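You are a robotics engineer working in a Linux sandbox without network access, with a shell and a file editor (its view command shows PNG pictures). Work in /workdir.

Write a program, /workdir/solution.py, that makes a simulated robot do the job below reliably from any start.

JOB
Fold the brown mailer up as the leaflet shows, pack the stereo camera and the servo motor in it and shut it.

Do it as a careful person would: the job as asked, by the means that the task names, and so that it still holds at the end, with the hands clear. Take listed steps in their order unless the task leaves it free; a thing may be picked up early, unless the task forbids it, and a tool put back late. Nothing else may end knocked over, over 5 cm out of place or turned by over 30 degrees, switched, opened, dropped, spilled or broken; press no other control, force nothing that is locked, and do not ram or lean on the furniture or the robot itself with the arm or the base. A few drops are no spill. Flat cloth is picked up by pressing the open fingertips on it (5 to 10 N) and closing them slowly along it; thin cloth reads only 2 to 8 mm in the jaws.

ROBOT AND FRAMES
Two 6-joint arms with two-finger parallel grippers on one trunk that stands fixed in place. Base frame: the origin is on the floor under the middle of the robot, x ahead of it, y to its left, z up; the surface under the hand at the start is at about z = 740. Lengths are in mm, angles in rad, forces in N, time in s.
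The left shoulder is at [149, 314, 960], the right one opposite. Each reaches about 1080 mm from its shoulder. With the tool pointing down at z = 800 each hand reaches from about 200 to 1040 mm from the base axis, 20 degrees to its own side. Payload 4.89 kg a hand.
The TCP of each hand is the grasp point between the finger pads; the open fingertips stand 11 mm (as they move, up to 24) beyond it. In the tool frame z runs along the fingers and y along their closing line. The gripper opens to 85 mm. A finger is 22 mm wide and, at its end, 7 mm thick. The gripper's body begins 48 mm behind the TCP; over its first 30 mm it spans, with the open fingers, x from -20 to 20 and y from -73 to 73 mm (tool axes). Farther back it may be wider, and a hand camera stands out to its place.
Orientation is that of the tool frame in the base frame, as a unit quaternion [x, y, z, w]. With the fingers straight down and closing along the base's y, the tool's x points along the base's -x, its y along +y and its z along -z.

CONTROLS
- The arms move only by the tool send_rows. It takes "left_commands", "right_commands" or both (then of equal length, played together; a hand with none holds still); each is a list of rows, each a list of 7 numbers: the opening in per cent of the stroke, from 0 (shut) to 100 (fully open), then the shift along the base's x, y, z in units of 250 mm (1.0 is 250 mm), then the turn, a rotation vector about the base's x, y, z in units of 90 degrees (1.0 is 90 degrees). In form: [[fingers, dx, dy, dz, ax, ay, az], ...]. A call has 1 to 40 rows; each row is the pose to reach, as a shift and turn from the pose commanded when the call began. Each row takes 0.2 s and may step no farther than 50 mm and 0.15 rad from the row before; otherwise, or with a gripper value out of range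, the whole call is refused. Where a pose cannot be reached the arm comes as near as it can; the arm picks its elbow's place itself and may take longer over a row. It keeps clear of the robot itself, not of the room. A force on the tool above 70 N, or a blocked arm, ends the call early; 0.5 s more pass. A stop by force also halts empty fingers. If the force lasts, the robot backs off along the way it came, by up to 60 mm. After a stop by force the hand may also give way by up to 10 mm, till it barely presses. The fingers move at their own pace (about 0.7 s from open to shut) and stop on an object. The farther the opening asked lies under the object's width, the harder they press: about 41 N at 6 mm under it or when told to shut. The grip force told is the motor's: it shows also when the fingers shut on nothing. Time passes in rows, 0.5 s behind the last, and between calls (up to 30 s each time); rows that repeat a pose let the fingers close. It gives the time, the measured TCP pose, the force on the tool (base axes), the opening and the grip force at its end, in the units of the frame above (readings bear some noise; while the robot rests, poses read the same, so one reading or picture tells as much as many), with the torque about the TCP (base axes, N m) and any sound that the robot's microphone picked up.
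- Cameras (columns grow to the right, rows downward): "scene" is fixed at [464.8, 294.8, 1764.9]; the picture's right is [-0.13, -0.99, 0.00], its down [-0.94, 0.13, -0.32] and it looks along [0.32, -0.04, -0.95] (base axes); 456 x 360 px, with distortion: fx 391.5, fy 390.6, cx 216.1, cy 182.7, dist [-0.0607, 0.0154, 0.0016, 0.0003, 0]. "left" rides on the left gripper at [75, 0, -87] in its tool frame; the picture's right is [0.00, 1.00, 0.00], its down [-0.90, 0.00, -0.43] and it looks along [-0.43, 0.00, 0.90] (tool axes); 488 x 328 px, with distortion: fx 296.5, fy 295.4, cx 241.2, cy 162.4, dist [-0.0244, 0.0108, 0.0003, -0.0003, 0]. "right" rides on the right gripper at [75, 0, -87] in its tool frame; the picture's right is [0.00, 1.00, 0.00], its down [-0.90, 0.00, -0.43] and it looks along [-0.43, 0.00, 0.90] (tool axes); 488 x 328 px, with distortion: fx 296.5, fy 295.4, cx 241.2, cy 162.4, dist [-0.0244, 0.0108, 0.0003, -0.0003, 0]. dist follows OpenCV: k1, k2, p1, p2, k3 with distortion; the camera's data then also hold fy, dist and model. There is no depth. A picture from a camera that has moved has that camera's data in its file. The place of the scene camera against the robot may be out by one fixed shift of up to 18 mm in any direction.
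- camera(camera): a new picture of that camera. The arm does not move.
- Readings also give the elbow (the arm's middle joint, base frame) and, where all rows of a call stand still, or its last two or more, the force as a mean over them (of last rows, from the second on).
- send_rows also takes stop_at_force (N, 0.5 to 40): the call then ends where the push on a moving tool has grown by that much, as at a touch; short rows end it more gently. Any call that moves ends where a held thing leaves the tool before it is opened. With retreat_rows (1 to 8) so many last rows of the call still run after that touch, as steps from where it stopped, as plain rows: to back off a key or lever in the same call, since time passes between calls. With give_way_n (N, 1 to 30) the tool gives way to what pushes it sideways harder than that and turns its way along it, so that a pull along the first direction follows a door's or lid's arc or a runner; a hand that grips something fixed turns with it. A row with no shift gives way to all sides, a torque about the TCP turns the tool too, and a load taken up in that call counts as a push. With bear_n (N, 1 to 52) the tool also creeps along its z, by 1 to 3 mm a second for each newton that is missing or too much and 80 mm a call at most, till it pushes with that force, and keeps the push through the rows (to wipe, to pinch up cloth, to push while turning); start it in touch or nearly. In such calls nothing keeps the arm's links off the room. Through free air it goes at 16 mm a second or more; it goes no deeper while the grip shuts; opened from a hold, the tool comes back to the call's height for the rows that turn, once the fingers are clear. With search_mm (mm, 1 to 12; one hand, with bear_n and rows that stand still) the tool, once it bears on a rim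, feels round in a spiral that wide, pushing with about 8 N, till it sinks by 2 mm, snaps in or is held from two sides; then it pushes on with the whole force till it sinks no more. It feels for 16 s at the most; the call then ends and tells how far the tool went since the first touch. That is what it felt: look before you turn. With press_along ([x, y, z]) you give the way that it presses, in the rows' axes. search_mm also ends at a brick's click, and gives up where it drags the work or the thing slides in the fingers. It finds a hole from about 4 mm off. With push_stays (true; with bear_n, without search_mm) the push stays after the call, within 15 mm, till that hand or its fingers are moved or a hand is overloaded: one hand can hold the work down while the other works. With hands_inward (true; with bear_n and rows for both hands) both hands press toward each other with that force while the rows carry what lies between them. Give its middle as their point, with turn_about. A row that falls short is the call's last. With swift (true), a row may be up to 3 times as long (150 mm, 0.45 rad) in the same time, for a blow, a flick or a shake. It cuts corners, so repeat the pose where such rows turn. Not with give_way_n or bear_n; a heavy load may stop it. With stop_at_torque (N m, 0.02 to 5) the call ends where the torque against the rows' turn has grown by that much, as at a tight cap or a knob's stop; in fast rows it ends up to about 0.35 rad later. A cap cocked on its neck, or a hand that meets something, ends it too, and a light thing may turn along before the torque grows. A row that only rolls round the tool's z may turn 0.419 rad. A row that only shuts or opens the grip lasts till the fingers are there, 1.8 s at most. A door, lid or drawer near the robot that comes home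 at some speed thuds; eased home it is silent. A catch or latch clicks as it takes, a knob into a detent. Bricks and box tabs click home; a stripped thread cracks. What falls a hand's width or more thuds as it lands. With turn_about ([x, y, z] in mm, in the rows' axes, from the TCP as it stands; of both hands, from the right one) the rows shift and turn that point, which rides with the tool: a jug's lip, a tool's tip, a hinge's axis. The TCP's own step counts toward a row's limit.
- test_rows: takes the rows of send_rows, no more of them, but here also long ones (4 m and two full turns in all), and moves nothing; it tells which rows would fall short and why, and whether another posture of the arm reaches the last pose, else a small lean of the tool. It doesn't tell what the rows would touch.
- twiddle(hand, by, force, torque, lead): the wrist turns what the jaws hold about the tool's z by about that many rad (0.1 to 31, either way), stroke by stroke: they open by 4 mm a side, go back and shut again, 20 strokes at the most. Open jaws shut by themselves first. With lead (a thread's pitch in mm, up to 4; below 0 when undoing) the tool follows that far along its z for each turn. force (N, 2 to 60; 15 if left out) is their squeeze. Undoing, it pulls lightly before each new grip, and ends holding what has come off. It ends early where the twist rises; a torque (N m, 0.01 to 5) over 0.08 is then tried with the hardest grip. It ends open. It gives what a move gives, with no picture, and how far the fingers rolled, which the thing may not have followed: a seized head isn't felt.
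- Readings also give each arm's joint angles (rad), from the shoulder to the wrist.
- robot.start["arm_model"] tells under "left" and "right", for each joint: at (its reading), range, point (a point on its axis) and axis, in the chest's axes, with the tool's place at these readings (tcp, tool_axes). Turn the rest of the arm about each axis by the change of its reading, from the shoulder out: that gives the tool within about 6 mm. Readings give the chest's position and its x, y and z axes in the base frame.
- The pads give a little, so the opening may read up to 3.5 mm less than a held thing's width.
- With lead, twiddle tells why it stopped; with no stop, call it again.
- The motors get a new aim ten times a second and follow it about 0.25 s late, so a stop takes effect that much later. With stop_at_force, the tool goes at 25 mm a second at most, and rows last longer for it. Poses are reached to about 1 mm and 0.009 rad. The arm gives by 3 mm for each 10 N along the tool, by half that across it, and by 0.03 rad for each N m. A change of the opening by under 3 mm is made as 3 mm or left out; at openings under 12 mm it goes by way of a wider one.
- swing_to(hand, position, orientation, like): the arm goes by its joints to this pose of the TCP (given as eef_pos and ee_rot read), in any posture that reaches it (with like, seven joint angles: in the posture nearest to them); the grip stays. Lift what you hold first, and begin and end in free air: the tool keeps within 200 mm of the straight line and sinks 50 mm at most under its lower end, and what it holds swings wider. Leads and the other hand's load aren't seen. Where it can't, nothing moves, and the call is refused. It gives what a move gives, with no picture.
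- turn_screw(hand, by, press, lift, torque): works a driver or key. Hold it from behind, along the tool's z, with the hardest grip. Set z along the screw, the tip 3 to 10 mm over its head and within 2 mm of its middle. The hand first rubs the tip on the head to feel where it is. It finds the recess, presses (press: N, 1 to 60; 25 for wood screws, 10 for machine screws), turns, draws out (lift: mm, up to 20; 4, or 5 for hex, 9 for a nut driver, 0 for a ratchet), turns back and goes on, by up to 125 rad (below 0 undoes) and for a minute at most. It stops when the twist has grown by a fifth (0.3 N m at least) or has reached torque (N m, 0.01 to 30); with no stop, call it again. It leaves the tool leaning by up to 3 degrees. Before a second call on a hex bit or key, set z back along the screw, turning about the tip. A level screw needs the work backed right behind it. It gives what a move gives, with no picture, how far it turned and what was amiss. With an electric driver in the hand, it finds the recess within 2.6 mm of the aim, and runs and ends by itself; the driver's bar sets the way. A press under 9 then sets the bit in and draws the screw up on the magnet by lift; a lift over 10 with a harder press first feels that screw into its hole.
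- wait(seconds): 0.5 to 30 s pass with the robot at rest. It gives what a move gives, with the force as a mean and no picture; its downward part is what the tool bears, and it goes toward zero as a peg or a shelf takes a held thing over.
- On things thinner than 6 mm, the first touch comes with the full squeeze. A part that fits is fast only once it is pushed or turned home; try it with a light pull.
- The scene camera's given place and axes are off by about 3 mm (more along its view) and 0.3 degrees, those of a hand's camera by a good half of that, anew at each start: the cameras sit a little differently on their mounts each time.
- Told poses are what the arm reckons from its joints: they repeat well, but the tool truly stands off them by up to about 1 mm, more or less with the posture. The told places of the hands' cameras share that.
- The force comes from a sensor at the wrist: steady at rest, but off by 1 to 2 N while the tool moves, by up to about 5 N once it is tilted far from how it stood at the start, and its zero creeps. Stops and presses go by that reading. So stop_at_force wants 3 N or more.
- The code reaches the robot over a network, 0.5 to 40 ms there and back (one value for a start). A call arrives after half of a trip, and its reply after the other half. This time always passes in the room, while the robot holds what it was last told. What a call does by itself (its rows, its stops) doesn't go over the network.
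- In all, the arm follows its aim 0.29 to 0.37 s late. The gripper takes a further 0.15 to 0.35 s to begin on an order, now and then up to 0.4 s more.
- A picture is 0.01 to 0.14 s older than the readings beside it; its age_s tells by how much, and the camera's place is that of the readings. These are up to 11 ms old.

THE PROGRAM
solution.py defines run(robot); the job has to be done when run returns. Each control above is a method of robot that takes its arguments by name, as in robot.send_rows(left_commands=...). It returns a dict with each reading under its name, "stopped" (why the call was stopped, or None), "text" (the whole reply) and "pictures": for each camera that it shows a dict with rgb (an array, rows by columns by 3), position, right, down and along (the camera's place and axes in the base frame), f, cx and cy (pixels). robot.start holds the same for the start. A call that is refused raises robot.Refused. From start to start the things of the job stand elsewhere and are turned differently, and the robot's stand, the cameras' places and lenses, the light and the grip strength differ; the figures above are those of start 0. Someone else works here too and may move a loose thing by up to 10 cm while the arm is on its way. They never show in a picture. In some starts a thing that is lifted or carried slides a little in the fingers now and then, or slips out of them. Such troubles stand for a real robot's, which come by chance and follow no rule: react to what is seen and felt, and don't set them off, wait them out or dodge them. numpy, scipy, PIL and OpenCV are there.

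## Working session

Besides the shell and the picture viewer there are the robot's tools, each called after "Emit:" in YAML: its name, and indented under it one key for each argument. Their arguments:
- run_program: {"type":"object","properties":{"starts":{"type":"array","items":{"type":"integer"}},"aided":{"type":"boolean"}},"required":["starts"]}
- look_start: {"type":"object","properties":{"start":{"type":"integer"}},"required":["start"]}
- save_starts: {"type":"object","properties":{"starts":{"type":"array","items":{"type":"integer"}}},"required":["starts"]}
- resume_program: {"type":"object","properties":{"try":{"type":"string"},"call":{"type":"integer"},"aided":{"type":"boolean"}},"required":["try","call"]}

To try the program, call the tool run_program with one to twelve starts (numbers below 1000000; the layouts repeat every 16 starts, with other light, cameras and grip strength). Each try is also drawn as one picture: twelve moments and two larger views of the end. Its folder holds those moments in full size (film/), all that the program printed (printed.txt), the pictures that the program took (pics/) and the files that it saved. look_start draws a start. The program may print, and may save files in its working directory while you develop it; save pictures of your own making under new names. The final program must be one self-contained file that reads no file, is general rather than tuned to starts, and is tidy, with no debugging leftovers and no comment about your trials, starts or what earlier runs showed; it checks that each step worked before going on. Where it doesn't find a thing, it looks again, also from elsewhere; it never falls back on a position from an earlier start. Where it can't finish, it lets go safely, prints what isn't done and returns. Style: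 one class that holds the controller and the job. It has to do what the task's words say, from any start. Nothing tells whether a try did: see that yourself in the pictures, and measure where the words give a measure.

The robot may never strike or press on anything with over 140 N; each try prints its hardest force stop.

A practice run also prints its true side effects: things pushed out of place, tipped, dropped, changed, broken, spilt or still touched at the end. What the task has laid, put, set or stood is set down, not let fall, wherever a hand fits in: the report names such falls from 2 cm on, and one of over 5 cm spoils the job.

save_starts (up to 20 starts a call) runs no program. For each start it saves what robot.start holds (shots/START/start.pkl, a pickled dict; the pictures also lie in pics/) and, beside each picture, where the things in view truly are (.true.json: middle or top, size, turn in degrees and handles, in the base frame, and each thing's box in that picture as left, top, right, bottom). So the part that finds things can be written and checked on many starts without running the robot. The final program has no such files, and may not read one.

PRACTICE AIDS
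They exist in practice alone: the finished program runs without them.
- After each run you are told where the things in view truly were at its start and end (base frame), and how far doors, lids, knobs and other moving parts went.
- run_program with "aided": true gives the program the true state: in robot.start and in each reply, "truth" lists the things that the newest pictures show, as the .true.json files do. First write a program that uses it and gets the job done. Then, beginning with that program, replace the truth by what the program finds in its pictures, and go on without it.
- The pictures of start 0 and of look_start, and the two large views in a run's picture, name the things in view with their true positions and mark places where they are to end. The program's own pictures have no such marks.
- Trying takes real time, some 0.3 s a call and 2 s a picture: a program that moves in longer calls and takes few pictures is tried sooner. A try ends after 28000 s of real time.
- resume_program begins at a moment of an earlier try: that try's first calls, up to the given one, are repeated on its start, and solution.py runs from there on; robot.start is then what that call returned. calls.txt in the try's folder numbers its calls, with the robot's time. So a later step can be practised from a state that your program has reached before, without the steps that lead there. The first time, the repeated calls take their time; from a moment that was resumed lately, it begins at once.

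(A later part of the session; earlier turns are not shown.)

```bash
cd /workdir && ls -la . src dev && cat src/a_head.py src/b_motion.py
```

```text
.:
total 84
drwxr-xr-x  8 agent agent  4096 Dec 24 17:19 .
drwxr-xr-x 22 root  root   4096 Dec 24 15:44 ..
drwxr-xr-x  2 agent agent  4096 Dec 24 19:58 dev
drwxr-xr-x  2 agent agent  4096 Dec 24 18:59 pics
drwxr-xr-x 34 agent agent  4096 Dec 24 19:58 runs
drwxr-xr-x 18 agent agent  4096 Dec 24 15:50 shots
-rw-r--r--  1 agent agent 45997 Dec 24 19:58 solution.py
drwxr-xr-x  2 agent agent  4096 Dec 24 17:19 src
drwxr-xr-x  3 agent agent  4096 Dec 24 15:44 start0

dev:
total 104
drwxr-xr-x 2 agent agent  4096 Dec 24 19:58 .
drwxr-xr-x 8 agent agent  4096 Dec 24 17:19 ..
-rwxr-xr-x 1 agent agent   998 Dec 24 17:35 build.py
-rw-r--r-- 1 agent agent   769 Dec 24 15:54 cam.py
-rw-r--r-- 1 agent agent   942 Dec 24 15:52 e1.py
-rw-r--r-- 1 agent agent  1409 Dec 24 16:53 e2.py
-rw-r--r-- 1 agent agent   821 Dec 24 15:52 geom.py
-rw-r--r-- 1 agent agent  4488 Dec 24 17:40 harness.py
-rwxr-xr-x 1 agent agent   135 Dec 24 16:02 last.sh
-rw-r--r-- 1 agent agent  4881 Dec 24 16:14 lib0.py
-rw-r--r-- 1 agent agent  2839 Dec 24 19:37 mock.py
-rw-r--r-- 1 agent agent   610 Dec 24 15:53 mont.py
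-rwxr-xr-x 1 agent agent   249 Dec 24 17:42 pm.sh
-rw-r--r-- 1 agent agent  1494 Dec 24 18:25 s1.py
-rw-r--r-- 1 agent agent  2116 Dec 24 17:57 s2.py
-rw-r--r-- 1 agent agent  1279 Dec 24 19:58 s3.py
-rw-r--r-- 1 agent agent   866 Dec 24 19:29 s4.py
-rw-r--r-- 1 agent agent 16755 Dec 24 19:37 sim.py
-rw-r--r-- 1 agent agent  1042 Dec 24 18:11 t1.py
-rw-r--r-- 1 agent agent   581 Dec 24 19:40 t2.py

src:
total 36
drwxr-xr-x 2 agent agent  4096 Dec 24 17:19 .
drwxr-xr-x 8 agent agent  4096 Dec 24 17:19 ..
-rw-r--r-- 1 agent agent  2893 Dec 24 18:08 a_head.py
-rw-r--r-- 1 agent agent  5913 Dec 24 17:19 b_motion.py
-rw-r--r-- 1 agent agent 13203 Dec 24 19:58 d_fold.py
"""Folds the brown mailer, packs the stereo camera and the servo motor in it and shuts it.

Lengths are in mm and angles in degrees unless said otherwise.  The mailer's frame has its origin in the
middle of the base panel, u to the mailer's right, v toward the lid and w up.  Points on the card are
given as they lie on the flat blank.  A hand's pose is that of the middle between its fingertips.
"""
import cv2
import numpy as np
from scipy.optimize import least_squares
from scipy.spatial.transform import Rotation

HANDS = ("left", "right")
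SIDE = {"left": -1, "right": 1}
OTHER = {"left": "right", "right": "left"}
U, V, W = np.eye(3)
OPEN = 85.0
HALF_CARD = 1.5
FINGER = 6.5


def sin(degrees):
    return np.sin(np.radians(degrees))


def cos(degrees):
    return np.cos(np.radians(degrees))


def unit(vector):
    return np.asarray(vector, float) / np.linalg.norm(vector)


def shift(*vector):
    pose = np.eye(4)
    pose[:3, 3] = np.ravel(vector)
    return pose


def spin(axis, degrees, about=(0, 0, 0)):
    pose = np.eye(4)
    pose[:3, :3] = cv2.Rodrigues(unit(axis) * np.radians(degrees))[0]
    pose[:3, 3] = about - pose[:3, :3] @ about
    return pose


def frame(origin, along, camera):
    """The hand's pose with the fingers pointing `along` and its camera on the side `camera`."""
    z = unit(along)
    y = unit(np.cross(z, camera))
    pose = shift(origin)
    pose[:3, :3] = np.column_stack([np.cross(y, z), y, z])
    return pose


def apply(pose, points):
    return np.asarray(points, float) @ pose[:3, :3].T + pose[:3, 3]


def turn_between(first, second):
    return Rotation.from_matrix(second[:3, :3] @ first[:3, :3].T).as_rotvec()


def tip_reach(gap):
    """How far the fingertips stand beyond the TCP: they swing forward as the gripper shuts."""
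    return 11 + 57.15 * (np.sqrt(1 - (gap / 114.3 - 0.103) ** 2) - 0.767)


def creases():
    """For each panel of the blank: the panel it hangs on, a point on the crease and the crease's axis."""
    table = {"front": (None, -54 * V, -U), "back": (None, 54 * V, U),
             "lid": ("back", 113 * V, U), "tuck": ("lid", 217.5 * V, U)}
    for side, s in SIDE.items():
        for name, parent, u in (("front ear", "front", 85), ("back ear", "back", 85), ("wing", "lid", 77),
                                ("outer", None, 88), ("top", side + " outer", 147), ("inner", side + " top", 154)):
            table[f"{side} {name}"] = (parent, s * u * U, -s * V)
    return table


CREASES = creases()


def flap(name):
    """Where a flap is best started: a point on its crease, the way to its edge and how far that is."""
    if name == "front":
        return np.array([-42.0, -54, 0]), -V, 58.5
    side, kind = name.split(" ", 1)
    u, v, length = {"back ear": (85, 77, 49.5), "inner": (154, 0, 57), "wing": (77, 177, 49.5)}[kind]
    return np.array([SIDE[side] * u, v, 0.0]), SIDE[side] * U, length


class MailerPacker:
    def __init__(self, robot):
        self.robot = robot
        self.now = dict(robot.start)
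        self.arms = robot.start["arm_model"]
        self.aim = {hand: self.measured(hand) for hand in HANDS}
        self.gap = {hand: min(OPEN, self.now[hand + "_finger_gap"]) for hand in HANDS}
        self.table = 740.0
        self.box = np.eye(4)
        self.folds = dict.fromkeys(CREASES, 0.0)

    # ------------------------------------------------------------------ arms

    def measured(self, hand):
        pose = shift(self.now[hand + "_eef_pos"])
        pose[:3, :3] = Rotation.from_quat(self.now[hand + "_ee_rot"]).as_matrix()
        return pose

    def tips(self, hand):
        return self.aim[hand] @ shift(tip_reach(self.gap[hand]) * W)

    def force(self, hand):
        return np.array(self.now[hand + "_force"], float)

    def chain(self, hand, joints):
        """The TCP's pose at these joint angles (rad), with a point on each joint's axis and the axes."""
        arm = self.arms[hand]
        pose, points, axes = shift(self.now["chest position"]), [], []
        for k, angle in zip((0, 1, 3, 4, 5, 6), joints):
            point, axis = np.array(arm["point"][k]), np.array(arm["axis"][k])
            points.append(apply(pose, point))
            axes.append(pose[:3, :3] @ axis)
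            pose = pose @ spin(axis, np.degrees(angle - arm["at"][k]), point)
        tool = frame(arm["tcp"], arm["tool_axes"][2], arm["tool_axes"][0])
        return pose @ tool, np.array(points), np.array(axes)

    def joints_for(self, hand, tcp):
        """Joint angles for a pose of the TCP in the arm's starting posture, or None where it is out of reach."""
        joints = np.delete(self.arms[hand]["at"], 2).astype(float)
        for _ in range(40):
            pose, points, axes = self.chain(hand, joints)
            z = pose[:3, 2]
            error = np.r_[(tcp[:3, 3] - pose[:3, 3]) / 300, np.cross(z, tcp[:3, 2])]
            if np.abs(error).max() < 1e-3:
                roll = turn_between(pose, tcp) @ axes[5]
                joints[5] = (joints[5] + roll + np.pi) % (2 * np.pi) - np.pi
                return joints
            slope = np.hstack([np.cross(axes, pose[:3, 3] - points) / 300, axes - np.outer(axes @ z, z)])[:5].T
            step = np.linalg.solve(slope.T @ slope + 1e-4 * np.eye(5), slope.T @ error)
            joints[:5] += step * min(1, 0.35 / np.abs(step).max())
        return None

    def rows_for(self, hand, way, step, turn):
        """Cuts a list of (pose, gap) into short steps of (TCP pose, gap)."""
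        last, rows = self.tips(hand), []
        for pose, gap in way:
            move, rotation = pose[:3, 3] - last[:3, 3], turn_between(last, pose)
            swing = 24 * np.linalg.norm(rotation)
            count = int(np.ceil(max(np.linalg.norm(move) / step, (np.linalg.norm(move) + swing) / 36,
                                    np.degrees(np.linalg.norm(rotation)) / turn, 1) - 1e-6))
            for part in np.arange(1, count + 1) / count:
                row = shift(last[:3, 3] + part * move)
                row[:3, :3] = cv2.Rodrigues(part * rotation)[0] @ last[:3, :3]
                rows.append((row @ shift(-tip_reach(gap) * W), gap))
            last = pose
        return rows

    def move(self, ways, step=36, turn=8, **options):
        """Plays a list of (pose, gap) for one or both hands.  Gives the reason of an early stop, or None."""
        rows = {hand: self.rows_for(hand, way, step, turn) for hand, way in ways.items()}
        for first in range(0, max(map(len, rows.values())), 40):
            count = min(40, max(map(len, rows.values())) - first)
            parts = {hand: [way[min(first + k, len(way) - 1)] for k in range(count)] for hand, way in rows.items()}
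            commands = {hand + "_commands": [
                [float(np.clip(100 * gap / OPEN, 0, 100))]
                + ((pose[:3, 3] - self.aim[hand][:3, 3]) / 250).tolist()
                + (turn_between(self.aim[hand], pose) / (np.pi / 2)).tolist() for pose, gap in part]
                for hand, part in parts.items()}
            self.now.update(self.robot.send_rows(**commands, **options))
            for hand, part in parts.items():
                self.aim[hand], self.gap[hand] = part[-1]
                if self.now["stopped"] or "out of reach" in self.now["text"]:
                    self.aim[hand] = self.measured(hand)
            if self.now["stopped"]:
                return self.now["stopped"]
        return None

    def grip(self, hand, gap):
        self.move({hand: [(self.tips(hand), gap)] * 4})

    def back_off(self, hand, distance, gap=None):
        self.move({hand: [(self.tips(hand) @ shift(-distance * W), self.gap[hand] if gap is None else gap)]})

    def route(self, hand, goal, gap, via=()):
        """A way through free air over the points `via`; the hand turns as its joints allow."""
        start = self.tips(hand)
        first = np.delete(self.now[hand + "_joint angles"], 2)
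        last = self.joints_for(hand, goal @ shift(-tip_reach(gap) * W))
        if last is None:
            raise RuntimeError(f"the {hand} hand can't reach its place")
        corners = np.array([start[:3, 3], *via, goal[:3, 3]])
        lengths = np.r_[0, np.cumsum(np.linalg.norm(np.diff(corners, axis=0), axis=1) + 1e-6)]
        count = int(max(lengths[-1] / 30, np.abs(last - first).max() / 0.1, 1)) + 1
        way = []
        for part in np.arange(1, count) / count:
            pose = self.chain(hand, first + part * (last - first))[0]
            pose[:3, 3] = [np.interp(part * lengths[-1], lengths, axis) for axis in corners.T]
            way.append((pose, gap))
        return way + [(goal, gap)]

    def travel(self, hand, goal, gap, via=()):
        if self.move({hand: self.route(hand, goal, gap, via)}):
            raise RuntimeError(f"the {hand} hand met something on its way")
```

```bash
cd /workdir && cat src/d_fold.py
```

```text
    # ------------------------------------------------------------------ folding

    def panel(self, name, folds=None):
        """Where the points of a panel of the flat blank stand, with the creases as they are or at `folds`."""
        if name is None:
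            return self.box
        parent, point, axis = CREASES[name]
        return self.panel(parent, folds) @ spin(axis, {**self.folds, **(folds or {})}[name], point)

    def pinch(self, hand, pose, to=0, gap=34, via=(), standoff=70):
        """Comes up along the fingers and shuts them on the card, or to the gap `to` as a loose fork."""
        self.travel(hand, pose @ shift(-standoff * W), gap, via)
        self.move({hand: [(pose, gap)]}, step=15)
        self.move({hand: [(pose, part) for part in np.linspace(gap, to, 5)[1:]] + [(pose, to)] * 3})

    def bend(self, hand, name, grasp, *stages, press=0.0, hold=0):
        """Carries a panel in the fingers so that the creases go through the given angles."""
        way = []
        for stage in stages:
            count = int(np.ceil(max(abs(angle - self.folds[key]) for key, angle in stage.items()) / 6)) or 1
            start = dict(self.folds)
            for part in np.arange(1, count + 1) / count:
                self.folds.update({key: start[key] + part * (angle - start[key]) for key, angle in stage.items()})
                way.append((shift(-press * W) @ self.panel(name) @ grasp, self.gap[hand]))
        self.move({hand: way + way[-1:] * hold})

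    def let_go(self, hand, gap=26, distance=80):
        self.grip(hand, gap)
        self.back_off(hand, distance)

    def bear_down(self, hand, newtons, free):
        """Sets the hand's height so that it pushes down with this force; `free` is its reading in free air."""
        for _ in range(4):
            missing = newtons - (self.force(hand) - free)[2]
            if abs(missing) < 0.25 * newtons:
                return
            self.move({hand: [(shift(-np.clip(missing / 3.5, -3, 3) * W) @ self.tips(hand), self.gap[hand])] * 2})

    def tip_up(self, hand, name, camera, angle=55, depth=13, via=()):
        """Starts a flat flap with one hand: one fingertip bears on the crease, the other pad carries the edge up."""
        crease, out, length = flap(name)
        axis, heel = np.cross(out, W), crease - 1.5 * out + HALF_CARD * W
        span = length + 1.5 - FINGER

        def straddle(fold, height, slack):
            flat = frame(heel + (FINGER + (span + max(slack, 0)) / 2) * out, -W, camera)
            return self.box @ shift(height * W) @ spin(axis, 0.97 * fold - 2, heel) @ flat, span + slack

        self.travel(hand, *straddle(0, 70, 7), via)
        self.move({hand: [straddle(0, 4, 7)]}, step=15)
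        self.move({hand: [straddle(0, -depth, 7)] * 2}, step=4)
        self.move({hand: [straddle(0, -depth, slack) for slack in (3, -1, -9, -9, -9, -9)]})
        arc = [straddle(fold, -depth, -9) for fold in (2, 4, 7, *np.linspace(10, angle, 12))]
        self.move({hand: arc + arc[-1:] * 10})
        self.move({hand: [straddle(fold, -depth, -9) for fold in np.linspace(angle, 24, 6)[1:]]
                   + [straddle(24, -7, 0), straddle(24, -2, 0), straddle(24, 2, 9), straddle(24, 5, 9), straddle(24, 65, 9)]})
        self.folds[name] = 0.34 * angle

    def scoop(self, hand, name, camera):
        """Slides the lower finger under a started flap of the loose blank and pinches it by its edge."""
        crease, out, length = flap(name)
        edge = crease + length * (cos(self.folds[name]) * out + sin(self.folds[name]) * W)
        up, inward = cos(43) * out + sin(43) * W, cos(43) * W - sin(43) * out

        def jaws(ahead, height, gap):
            return self.box @ frame(edge - ahead * out + height * W - 11 * up + (gap / 2 - 1.5) * inward, -up, camera), gap

        self.travel(hand, *jaws(-25, 60, 24))
        self.move({hand: [jaws(-25, 0, 24), jaws(0, -1, 24)]}, step=8)
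        self.move({hand: [jaws(0, 3, 24), jaws(0, 7, 17), jaws(0, 11, 10)] + [jaws(0, 14, 0)] * 4})
        self.box = self.box @ shift(length * (cos(self.folds[name]) - cos(43)) * out)
        self.folds[name] = 43
        grasp = frame(crease + (length - 11) * out, -out, camera)
        self.bend(hand, name, grasp, {name: 43})
        return grasp

    def shovel(self, hand, name, camera, grasp, to, via=()):
        """With the mailer held, the lower finger slides under a started flap and lifts it into the jaws."""
        crease, out, length = flap(name)
        inward, low = cos(52) * W - sin(52) * out, max(4.5, length * sin(self.folds[name]) - 13)

        def lower_tip(distance, height):
            tip = crease + distance * out + height * W
            return self.box @ frame(tip + 20 * inward, -(cos(52) * out + sin(52) * W), camera), 40

        self.travel(hand, *lower_tip(length + 18, 55), via)
        self.folds[name] = 55
        goal, normal = self.panel(name) @ grasp, self.panel(name)[:3, 2]
        self.move({hand: [lower_tip(length + 13, low), lower_tip(length - 14, low), lower_tip(22, 17),
                          (shift(18.5 * normal) @ goal, 40)]}, step=8)
        self.move({hand: [(shift((gap - 3) / 2 * normal) @ goal, gap) for gap in (33, 26, 19, 12)] + [(goal, to)] * 4})

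    def front_grasp(self, u, slant=0.0, camera=U, up=27):
        return frame((u, -54 - up, 0), (-sin(slant), cos(slant), 0), camera)

    def ear_grasp(self, side, wall, slant, out, up):
        s, t = SIDE[side], 1 if wall == "back" else -1
        return frame((s * (85 + out), t * (54 + up), 0), (-s * sin(slant), -t * cos(slant), 0), s * t * U)

    def hold_grasp(self, hand):
        return self.front_grasp(42 * SIDE[hand], 25 * SIDE[hand], SIDE[hand] * U)

    def hold_front(self, hand):
        """Takes over the front wall from the other hand.  Bearing on the table with it holds the mailer still."""
        free = self.force(hand)
        self.pinch(hand, shift(-1 * W) @ self.panel("front") @ self.hold_grasp(hand), via=self.detour(hand), standoff=60)
        self.let_go(OTHER[hand])
        self.bear_down(hand, 9, free)

    def detour(self, hand, v=None):
        here = apply(np.linalg.inv(self.box), self.tips(hand)[:3, 3])
        return [apply(self.box, (SIDE[hand] * max(abs(here[0]), 130), here[1] if v is None else v, max(here[2], 125)))]

    def raise_front_wall(self):
        """One hand presses the base down, the other lifts the front wall by its edge, takes it and creases it."""
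        crease, out, length = flap("front")
        pin = self.box @ frame((crease[0], 42, HALF_CARD), (-0.35, -0.42, -0.84), U + 0.6 * V)
        self.travel("right", shift(70 * W) @ pin, 0, self.detour("right"))
        self.move({"right": [(shift(4 * W) @ pin, 0)]}, step=15)
        free = self.force("right")
        self.move({"right": [(shift(-4 * W) @ pin, 0)] * 2}, step=3)
        self.bear_down("right", 16, free)

        def pad(fold, reach, height=0.0):
            tip = crease + reach * (cos(fold) * out + sin(fold) * W) + (height - min(fold / 3.5, 8)) * W
            return self.box @ frame(tip + 24 * (sin(12) * W - cos(12) * out), -(sin(12) * out + cos(12) * W), -U), 48

        self.travel("left", *pad(0, length + 7, 70), self.detour("left"))
        self.move({"left": [pad(0, length + 7, 5)]}, step=15)
        self.move({"left": [pad(0, length + 7, -1), pad(0, length - 5, -1), pad(0, length - 5, -1)]}, step=2.5)
        self.move({"left": [pad(fold, length - 5 + fold / 15, -1) for fold in (2, 4, 7, *range(10, 56, 5), 55, 55, 55, 55)]
                   + [pad(35, length + 1, 6), pad(25, length + 16, 12), pad(25, length + 20, 35)]})
        self.folds["front"] = 17
        grasp = self.hold_grasp("left")
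        self.shovel("left", "front", -U, grasp, 0)
        self.move({"right": [(shift(apply(self.box, (170, 0, 110))) @ shift(-pin[:3, 3]) @ pin, 0)]})
        self.bend("left", "front", grasp, {"front": 128}, hold=12)
        self.bend("left", "front", grasp, {"front": 68})

    def raise_back_wall(self, hand):
        ear = hand + " back ear"
        grasp = self.ear_grasp(hand, "back", 48, 20, 22)
        self.tip_up(hand, ear, -V, via=self.detour(hand))
        self.shovel(hand, ear, -V, grasp, 0)
        self.bend(hand, ear, grasp, {"back": 30, ear: 42}, {"back": 72, ear: 2}, {"back": 128, ear: -2}, press=1, hold=12)
        self.bend(hand, ear, grasp, {"back": 52, ear: 18})
        self.let_go(hand)
        self.folds["back"] = 49

    def fold_front_ear(self, hand):
        ear, grasp = hand + " front ear", self.ear_grasp(hand, "front", 0, 37, 34)
        self.pinch(hand, self.panel(ear) @ grasp, 6, via=self.detour(hand), standoff=60)
        self.bend(hand, ear, grasp, {ear: 138}, hold=10)
        self.bend(hand, ear, grasp, {ear: 64})
        self.let_go(hand, 20)

    def fold_back_ear(self, hand):
        """The hand comes in more upright than the wall leans, which keeps the arm near the robot."""
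        ear, grasp = hand + " back ear", self.ear_grasp(hand, "back", 42, 29, 27)
        upright, pose = self.panel(ear, {"back": 72}) @ grasp, self.panel(ear) @ grasp
        pose[:3, :3] = upright[:3, :3]
        self.pinch(hand, pose, 20, 36, self.detour(hand), standoff=55)
        self.move({hand: [(upright, 13)] + [(upright, 6)] * 3})
        lean, self.folds["back"] = self.folds["back"], 72
        self.bend(hand, ear, grasp, {ear: 60}, {ear: 142, "back": lean}, hold=10)
        self.bend(hand, ear, grasp, {ear: 64})
        self.let_go(hand, 20)

    def raise_side(self, hand):
        s, inner, outer = SIDE[hand], hand + " inner", hand + " outer"
        grasp = frame((183 * s, 0, 0), -s * U, -V)
        if self.folds[inner] < 10:
            self.tip_up(hand, inner, -V, 42, via=self.detour(hand))
        self.shovel(hand, inner, -V, grasp, 6, via=self.detour(hand))
        self.bend(hand, inner, grasp, {outer: 15, inner: 78}, hold=5)
        self.bend(hand, inner, grasp, {outer: 50, inner: 30}, {outer: 89, inner: 15}, hold=10)
        self.bend(hand, inner, grasp, {outer: 42, inner: 30})
        self.let_go(hand, 20, 60)

    def right_walls(self, hand):
        """The other hand stands the front wall up.  This one rights the back wall by the top of its ear and
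        comes to rest on both ears of its side, which keeps both walls upright."""
        s, other, lean = SIDE[hand], OTHER[hand], self.folds["back"]
        self.bend(other, "front", self.hold_grasp(other), {"front": 90}, press=3)

        def on_ear(part, press):
            wall = lean + part * (90 - lean)
            up, inward = cos(wall) * V + sin(wall) * W, cos(wall) * W - sin(wall) * V
            corner = 54 * V + 46.2 * up + 40 * inward + s * (95 - 7 * part) * U + press * (0.48 * -inward - 0.88 * up)
            tilt, gap = 17 * part - 10, 13 if part > 0.45 else 0
            ahead = -cos(tilt) * V - sin(tilt) * W
            return self.box @ frame(corner + (FINGER + gap / 2) * ahead, sin(tilt) * V - cos(tilt) * W, s * U), gap

        self.travel(hand, shift(60 * W) @ on_ear(0, 0)[0], 0, self.detour(hand))
        free = self.force(hand)
        self.move({hand: [on_ear(0, -4)]}, step=12)
        self.move({hand: [on_ear(0, 3)] + [on_ear(part, 4) for part in np.linspace(0, 1, 15)] + [on_ear(1, 4)]}, step=5)
        self.bear_down(hand, 18, free)
        self.folds["back"] = 90
        self.let_go(other)

    def on_top(self, hand, u, w, lean):
        s = SIDE[hand]
        return self.box @ frame((s * u, -15, w), (-s * sin(lean), 0, -cos(lean)), s * U), 0

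    def fold_top(self, hand):
        """Pushes the outer wall upright, folds its narrow top half over the ears and stays bearing on it."""
        self.travel(hand, *self.on_top(hand, 205, 70, 42), self.detour(hand, -15))
        self.move({hand: [self.on_top(hand, u, w, 42) for u, w in ((165, 25), (144, 41), (129, 52), (112, 60))]}, step=10)
        self.move({hand: [self.on_top(hand, *place) for place in
                          ((94, 63, 42), (87, 61, 42), (84.5, 58, 40), (84, 56, 33), (84, 56, 33))]}, 2.5, 4)

    def lock_side(self, side):
        """The other hand swings the inner wall down until its tabs are over their slots; then the top is pressed home."""
        s, hand = SIDE[side], OTHER[side]

        def push(slope, off=0.0, rise=0.0):
            down, normal = np.array([-s * cos(slope), 0, -sin(slope)]), np.array([-s * sin(slope), 0, cos(slope)])
            tip = (81.5 * s, -5, 60 + rise) + 47 * down + (HALF_CARD + FINGER * abs(sin(slope - 48)) + off) * normal
            return self.box @ frame(tip, (s * sin(48), 0, -cos(48)), -V), 0

        self.travel(hand, shift(25 * W) @ push(-25)[0], 0, self.detour(hand, -12))
        self.move({hand: [push(slope) for slope in range(-25, 60, 10)]}, step=8)
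        self.move({hand: [push(65, 0, 2), push(78, 0, 5), push(90, 0, 6), push(90, -3, 6), push(90, -3, 6)]}, step=2.5)
        self.move({side: [self.on_top(side, *place) for place in ((84, 56, 25), (85, 55, 15), (86, 53, 5), (86, 49, 3), (86, 46, 3))]
                   + [self.on_top(side, 86, 46, 3)] * 4,
                   hand: [push(90, -3, rise) for rise in (6, 5, 4, 3, 2, 1, 0)]}, 2.5, 4)
        self.move({hand: [push(90, 12), push(10, 25)]}, step=15)
```

```bash
cd /workdir && cat dev/harness.py dev/build.py dev/s1.py dev/s3.py dev/s4.py dev/last.sh dev/pm.sh; ls runs
```

```text
# ======================================================================= dev harness
import builtins, pickle, base64, traceback, time as _time
np.set_printoptions(precision=1, suppress=True, linewidth=200)
_log = open('log.txt', 'w')
def print(*a, **k):
    builtins.print(*a, **k, file=_log, flush=True)
SHORT = {n: ''.join(w[0] for w in n.split()) for n in CREASES}
TRUE = {'front wall': 'front', 'back wall': 'back', 'lid': 'lid', 'tuck flap': 'tuck'}
for _s in HANDS:
    for _a, _b in (('front ear', 'front ear'), ('back ear', 'back ear'), ('outer wall', 'outer'), ('wall top', 'top'), ('inner wall', 'inner'), ('lid wing', 'wing')):
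        TRUE[f'{_s} {_a}'] = f'{_s} {_b}'
class Counted:
    def __init__(s, robot, n):
        s._r, s.n, s.start, s.Refused, s.truth = robot, n, dict(robot.start), robot.Refused, {}
        s.note(robot.start)
    def note(s, rep):
        t = rep.get('truth')
        if t:
            s.seen = {x['name']: x for x in (t.get('things', t) if isinstance(t, dict) else t)}
            s.truth.update(s.seen)
    def __getattr__(s, name):
        f = getattr(s._r, name)
        def call(**k):
            rep = f(**k); s.n += 1; s.note(rep)
            more = [l for l in rep.get('text', '').split('\n') if l and not l.startswith(('left_', 'right_', 'chest', 'time_s', 'left joints', 'right joints'))]
            if name != 'camera' and more and not (len(more) == 1 and 'mean' in more[0]): print('   [%d]' % s.n, ' | '.join(more)[:260])
            return rep
        return call
class Dev(MailerPacker):
    verbose = False
    def stage(s, name):
        if s.skip and s.skip != name: return False
        s.skip = None
        if name == STOP: raise StopIteration
        pickle.dump((s.robot.n, {k: v for k, v in s.__dict__.items() if k not in ('robot', 'skip', 'verbose')} | {'now': {k: v for k, v in s.now.items() if k != 'pictures'}}, s.robot.truth), open('state_%s.pk' % name, 'wb'))
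        print('== %s call %d t %.0f' % (name, s.robot.n, s.now['time_s']))
        return True
    def true_box(s):
        t = s.robot.truth['brown mailer']
        return shift(*t['centre'][:2], s.table + HALF_CARD) @ spin(W, t['yaw'])
    def true_folds(s):
        return {TRUE[n[13:]]: t['now'] for n, t in s.robot.seen.items() if n[13:] in TRUE}
    def tell(s, tag='', cam='scene'):
        s.robot.camera(camera=cam); s.told(tag)
    def told(s, tag=''):
        if 'brown mailer' not in s.robot.truth: return
        D = np.linalg.inv(s.box) @ s.true_box(); t = s.robot.truth['brown mailer']
        print('  T', tag, ' '.join('%s%d' % (SHORT[k], a) for k, a in sorted(s.true_folds().items()) if abs(a) > 2), '| d', D[:2, 3], '%.0f' % np.degrees(np.arctan2(D[1, 0], D[0, 0])),
              'z%.0f tilt%s' % (t['centre'][2], t.get('tilt')), '' if 'brown mailer' in s.robot.seen else 'UNSEEN', *s.hands())
    def hands(s, which=None):
        return ['%s%s g%.1f/%.0f' % (h[0].upper(), (s.box[:3, :3].T @ s.force(h)).round(0), s.now[h + '_finger_gap'], s.now[h + '_gripper_force']) for h in which or HANDS if which or np.linalg.norm(s.force(h)) > 1.5]
    def move(s, ways, *a, **k):
        r = super().move(ways, *a, **k)
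        if s.verbose:
            print('   m%d' % s.robot.n, *[apply(np.linalg.inv(s.box), s.tips(h)[:3, 3]) for h in ways], *s.hands(ways), *[x for x in s.hands() if x[0].lower() not in [h[0] for h in ways]])
        return r
    def peek(s, hand, eye, at, down=-W, via=()):
        """aim a hand camera (box frame)"""
        eye, at = apply(s.box, eye), apply(s.box, at)
        along = unit(at - eye); dn = s.box[:3, :3] @ np.array(down, float); dn = unit(dn - along * (dn @ along))
        R = np.column_stack([np.cross(dn, along), dn, along]) @ np.array([[0, 1, 0], [-.903, 0, -.43], [-.43, 0, .903]])
        P = shift(eye - R @ [75, 0, -87]); P[:3, :3] = Rotation.from_matrix(R).as_matrix()
        s.travel(hand, P @ shift(tip_reach(s.gap[hand]) * W), s.gap[hand], via)
def run(robot):
    n, state, truth = pickle.loads(base64.b64decode(STATE)) if STATE else (0, None, {})
    r = Counted(robot, n)
    if state:
        r.truth = {**truth, **r.truth}; r.seen = r.truth
        b = Dev.__new__(Dev); b.__dict__.update(state); b.robot = r
    else:
        b = Dev(r)
    b.skip = RESUME
    try:
        script(b)
        b.skip = None; b.stage('end')
    except StopIteration:
        b.skip = None; globals()['STOP'] = None; b.stage(_STOP)
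    except Exception:
        print(traceback.format_exc()[-900:])
#!/usr/bin/env python3
"""build.py                      -> final solution.py
   build.py script.py [run stage] [-stop]  -> dev solution.py"""
import sys, glob, pickle, base64
src = ''.join(open(f).read() for f in sorted(glob.glob('/workdir/src/*.py'))).rstrip() + '\n'
args = [a for a in sys.argv[1:] if not a.startswith('-')]; stop = [a[1:] for a in sys.argv[1:] if a.startswith('-')]
if args:
    src += open('/workdir/dev/harness.py').read() + open(args[0]).read()
    state, resume = '', None
    if len(args) > 1:
        d = glob.glob('/workdir/runs/%03d_*' % int(args[1]))[0]; resume = args[3] if len(args) > 3 else args[2]
        raw = open('%s/state_%s.pk' % (d, args[2]), 'rb').read(); state = base64.b64encode(raw).decode()
        print('resume try', d.split('/')[-1], 'call', pickle.loads(raw)[0])
    src += '\nSTATE = %r\nRESUME = %r\nSTOP = _STOP = %r\n' % (state, resume, stop[0] if stop else None)
compile(src, 'solution.py', 'exec')
open('/workdir/solution.py', 'w').write(src)
def look(b,tag,cam='scene'):
    b.tell(tag,cam); b.box=b.true_box()
def script(b):
    spot = shift(420, 15, 741.5) @ spin(W, -90)
    b.verbose = True
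    if b.stage('slide'):
        b.bend('left','left inner',b.g,{'left inner':75})
        start=b.box; way=[]; rot=turn_between(start,spot)
        for p in np.linspace(0,1,30)[1:]:
            b.box=shift(start[:3,3]+p*(spot-start)[:3,3])@spin(W,np.degrees(rot[2])*p)@shift(-start[:3,3])@start
            way.append((b.panel('left inner')@b.g,0))
        b.move({'left':way})
        b.bend('left','left inner',b.g,{'left inner':43}); b.let_go('left',20); look(b,'left'); b.folds['left inner']=30
    if b.stage('front'):
        b.raise_front_wall(); look(b,'front')
    if b.stage('hold'):
        b.hold_front('right'); look(b,'hold')
    if b.stage('back'):
        b.raise_back_wall('left'); look(b,'back')
    b.verbose=False
    if b.stage('lbe'):
        b.fold_back_ear('left'); b.tell('lbe')
    if b.stage('lfe'):
        b.fold_front_ear('left'); b.tell('lfe')
    if b.stage('swap'):
        b.hold_front('left'); b.tell('swap')
    if b.stage('rfe'):
        b.fold_front_ear('right'); b.tell('rfe')
    if b.stage('rbe'):
        b.fold_back_ear('right'); b.tell('rbe')
    b.verbose=True
    if b.stage('rside'):
        b.raise_side('right'); b.tell('rside')
    b.verbose=False
    if b.stage('swap2'):
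        b.hold_front('right'); b.tell('swap')
    if b.stage('lside'):
        b.raise_side('left'); b.tell('lside')
def look(b,tag,cam='scene'):
    b.tell(tag,cam); b.box=b.true_box()
def film(b,cam):
    old=b.move
    def move(ways,*a,**k):
        r=old(ways,*a,**k)
        b.tell('',cam)
        return r
    b.move=move
def script(b):
    b.verbose=True
    b.verbose=False
    if b.stage('rside'):
        b.raise_side('right'); b.tell('rside')
    if b.stage('swap2'):
        b.hold_front('right'); b.tell('swap')
    if b.stage('lside'):
        b.verbose=True; film(b,'left'); b.raise_side('left'); del b.move; b.verbose=False
    if b.stage('right'):
        look(b,''); b.folds['back']=51
        b.right_walls('left'); b.tell('righted')
    b.verbose=True
    if b.stage('roll'):
        look(b,'')
        film(b,'right'); b.fold_top('right'); del b.move
    if b.stage('rlock'):
        b.back_off('left',80)
        film(b,'left'); b.lock_side('right'); del b.move
    if b.stage('ltop'):
        b.move({'right':[b.on_top('right',86,55,4)]*2})
        film(b,'left'); b.fold_top('left'); del b.move
    if b.stage('llock'):
        b.back_off('right',80)
        film(b,'right'); b.lock_side('left'); del b.move
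    if b.stage('clear'):
        b.back_off('left',80)
        b.move({h:[(shift(b.box[:3,:3]@(120*SIDE[h],-60,60))@b.tips(h),0)] for h in HANDS}); look(b,'clear')
def script(b):
    b.verbose=False
    s=1;hand='right'
    def it(u,w,gap,lean=0):
        along = spin(U, 8)[:3, :3] @ (-s * sin(lean) * U - cos(lean) * W)
        middle = s * u * U + w * W + gap / 2 * (s * cos(lean) * U - sin(lean) * W)
        return b.box @ frame(middle, along, -V), gap
    def t(tag):
        b.robot.camera(camera=hand); tr=b.robot.truth
        print(tag,[tr['brown mailer right '+n]['now'] for n in ('outer wall','wall top','inner wall')],*b.hands([hand]))
    if b.stage('drag'):
        b.move({hand:[it(82.5,8,0)]*2}); t('centre')
        for k,g in enumerate((10,12,14,12)):
            b.move({hand:[it(82.5-g/2,8,g)]*6}); t('ease %d'%g)
            b.move({hand:[it(82.5-g/2,6,g)]*2}); t('down')
            b.move({hand:[it(82.5,6,0)]*5}); t('shut')
            b.move({hand:[it(82.5,8,0)]*2})
        b.grip(hand,30); t('opened')
#!/bin/bash
cat $(ls -d /workdir/runs/*/ | tail -1)log.txt | cut -c1-${1:-170}; tail -5 $(ls -d /workdir/runs/*/ | tail -1)printed.txt
#!/bin/bash
# pm.sh pattern n cols scale : montage of last n pics of last run
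d=$(ls -d /workdir/runs/*/ | tail -1); rm -f /workdir/pics/m.png
python /workdir/dev/mont.py /workdir/pics/m.png ${3:-3} ${4:-1.0} $(ls ${d}pics/*$1*.png | tail -${2:-6})
002_start4
003_start4
004_start4
005_start4
006_start4
007_start4
008_start4
009_start4
010_start4
011_start4
012_start4
013_start4
014_start11
015_start11
016_start11
017_start11
018_start11
019_start11
020_start11
021_start11
022_start11
023_start11
024_start11
025_start11
026_start11
027_start11
028_start11
029_start11
030_start11
031_start11
032_start11
033_start11
```

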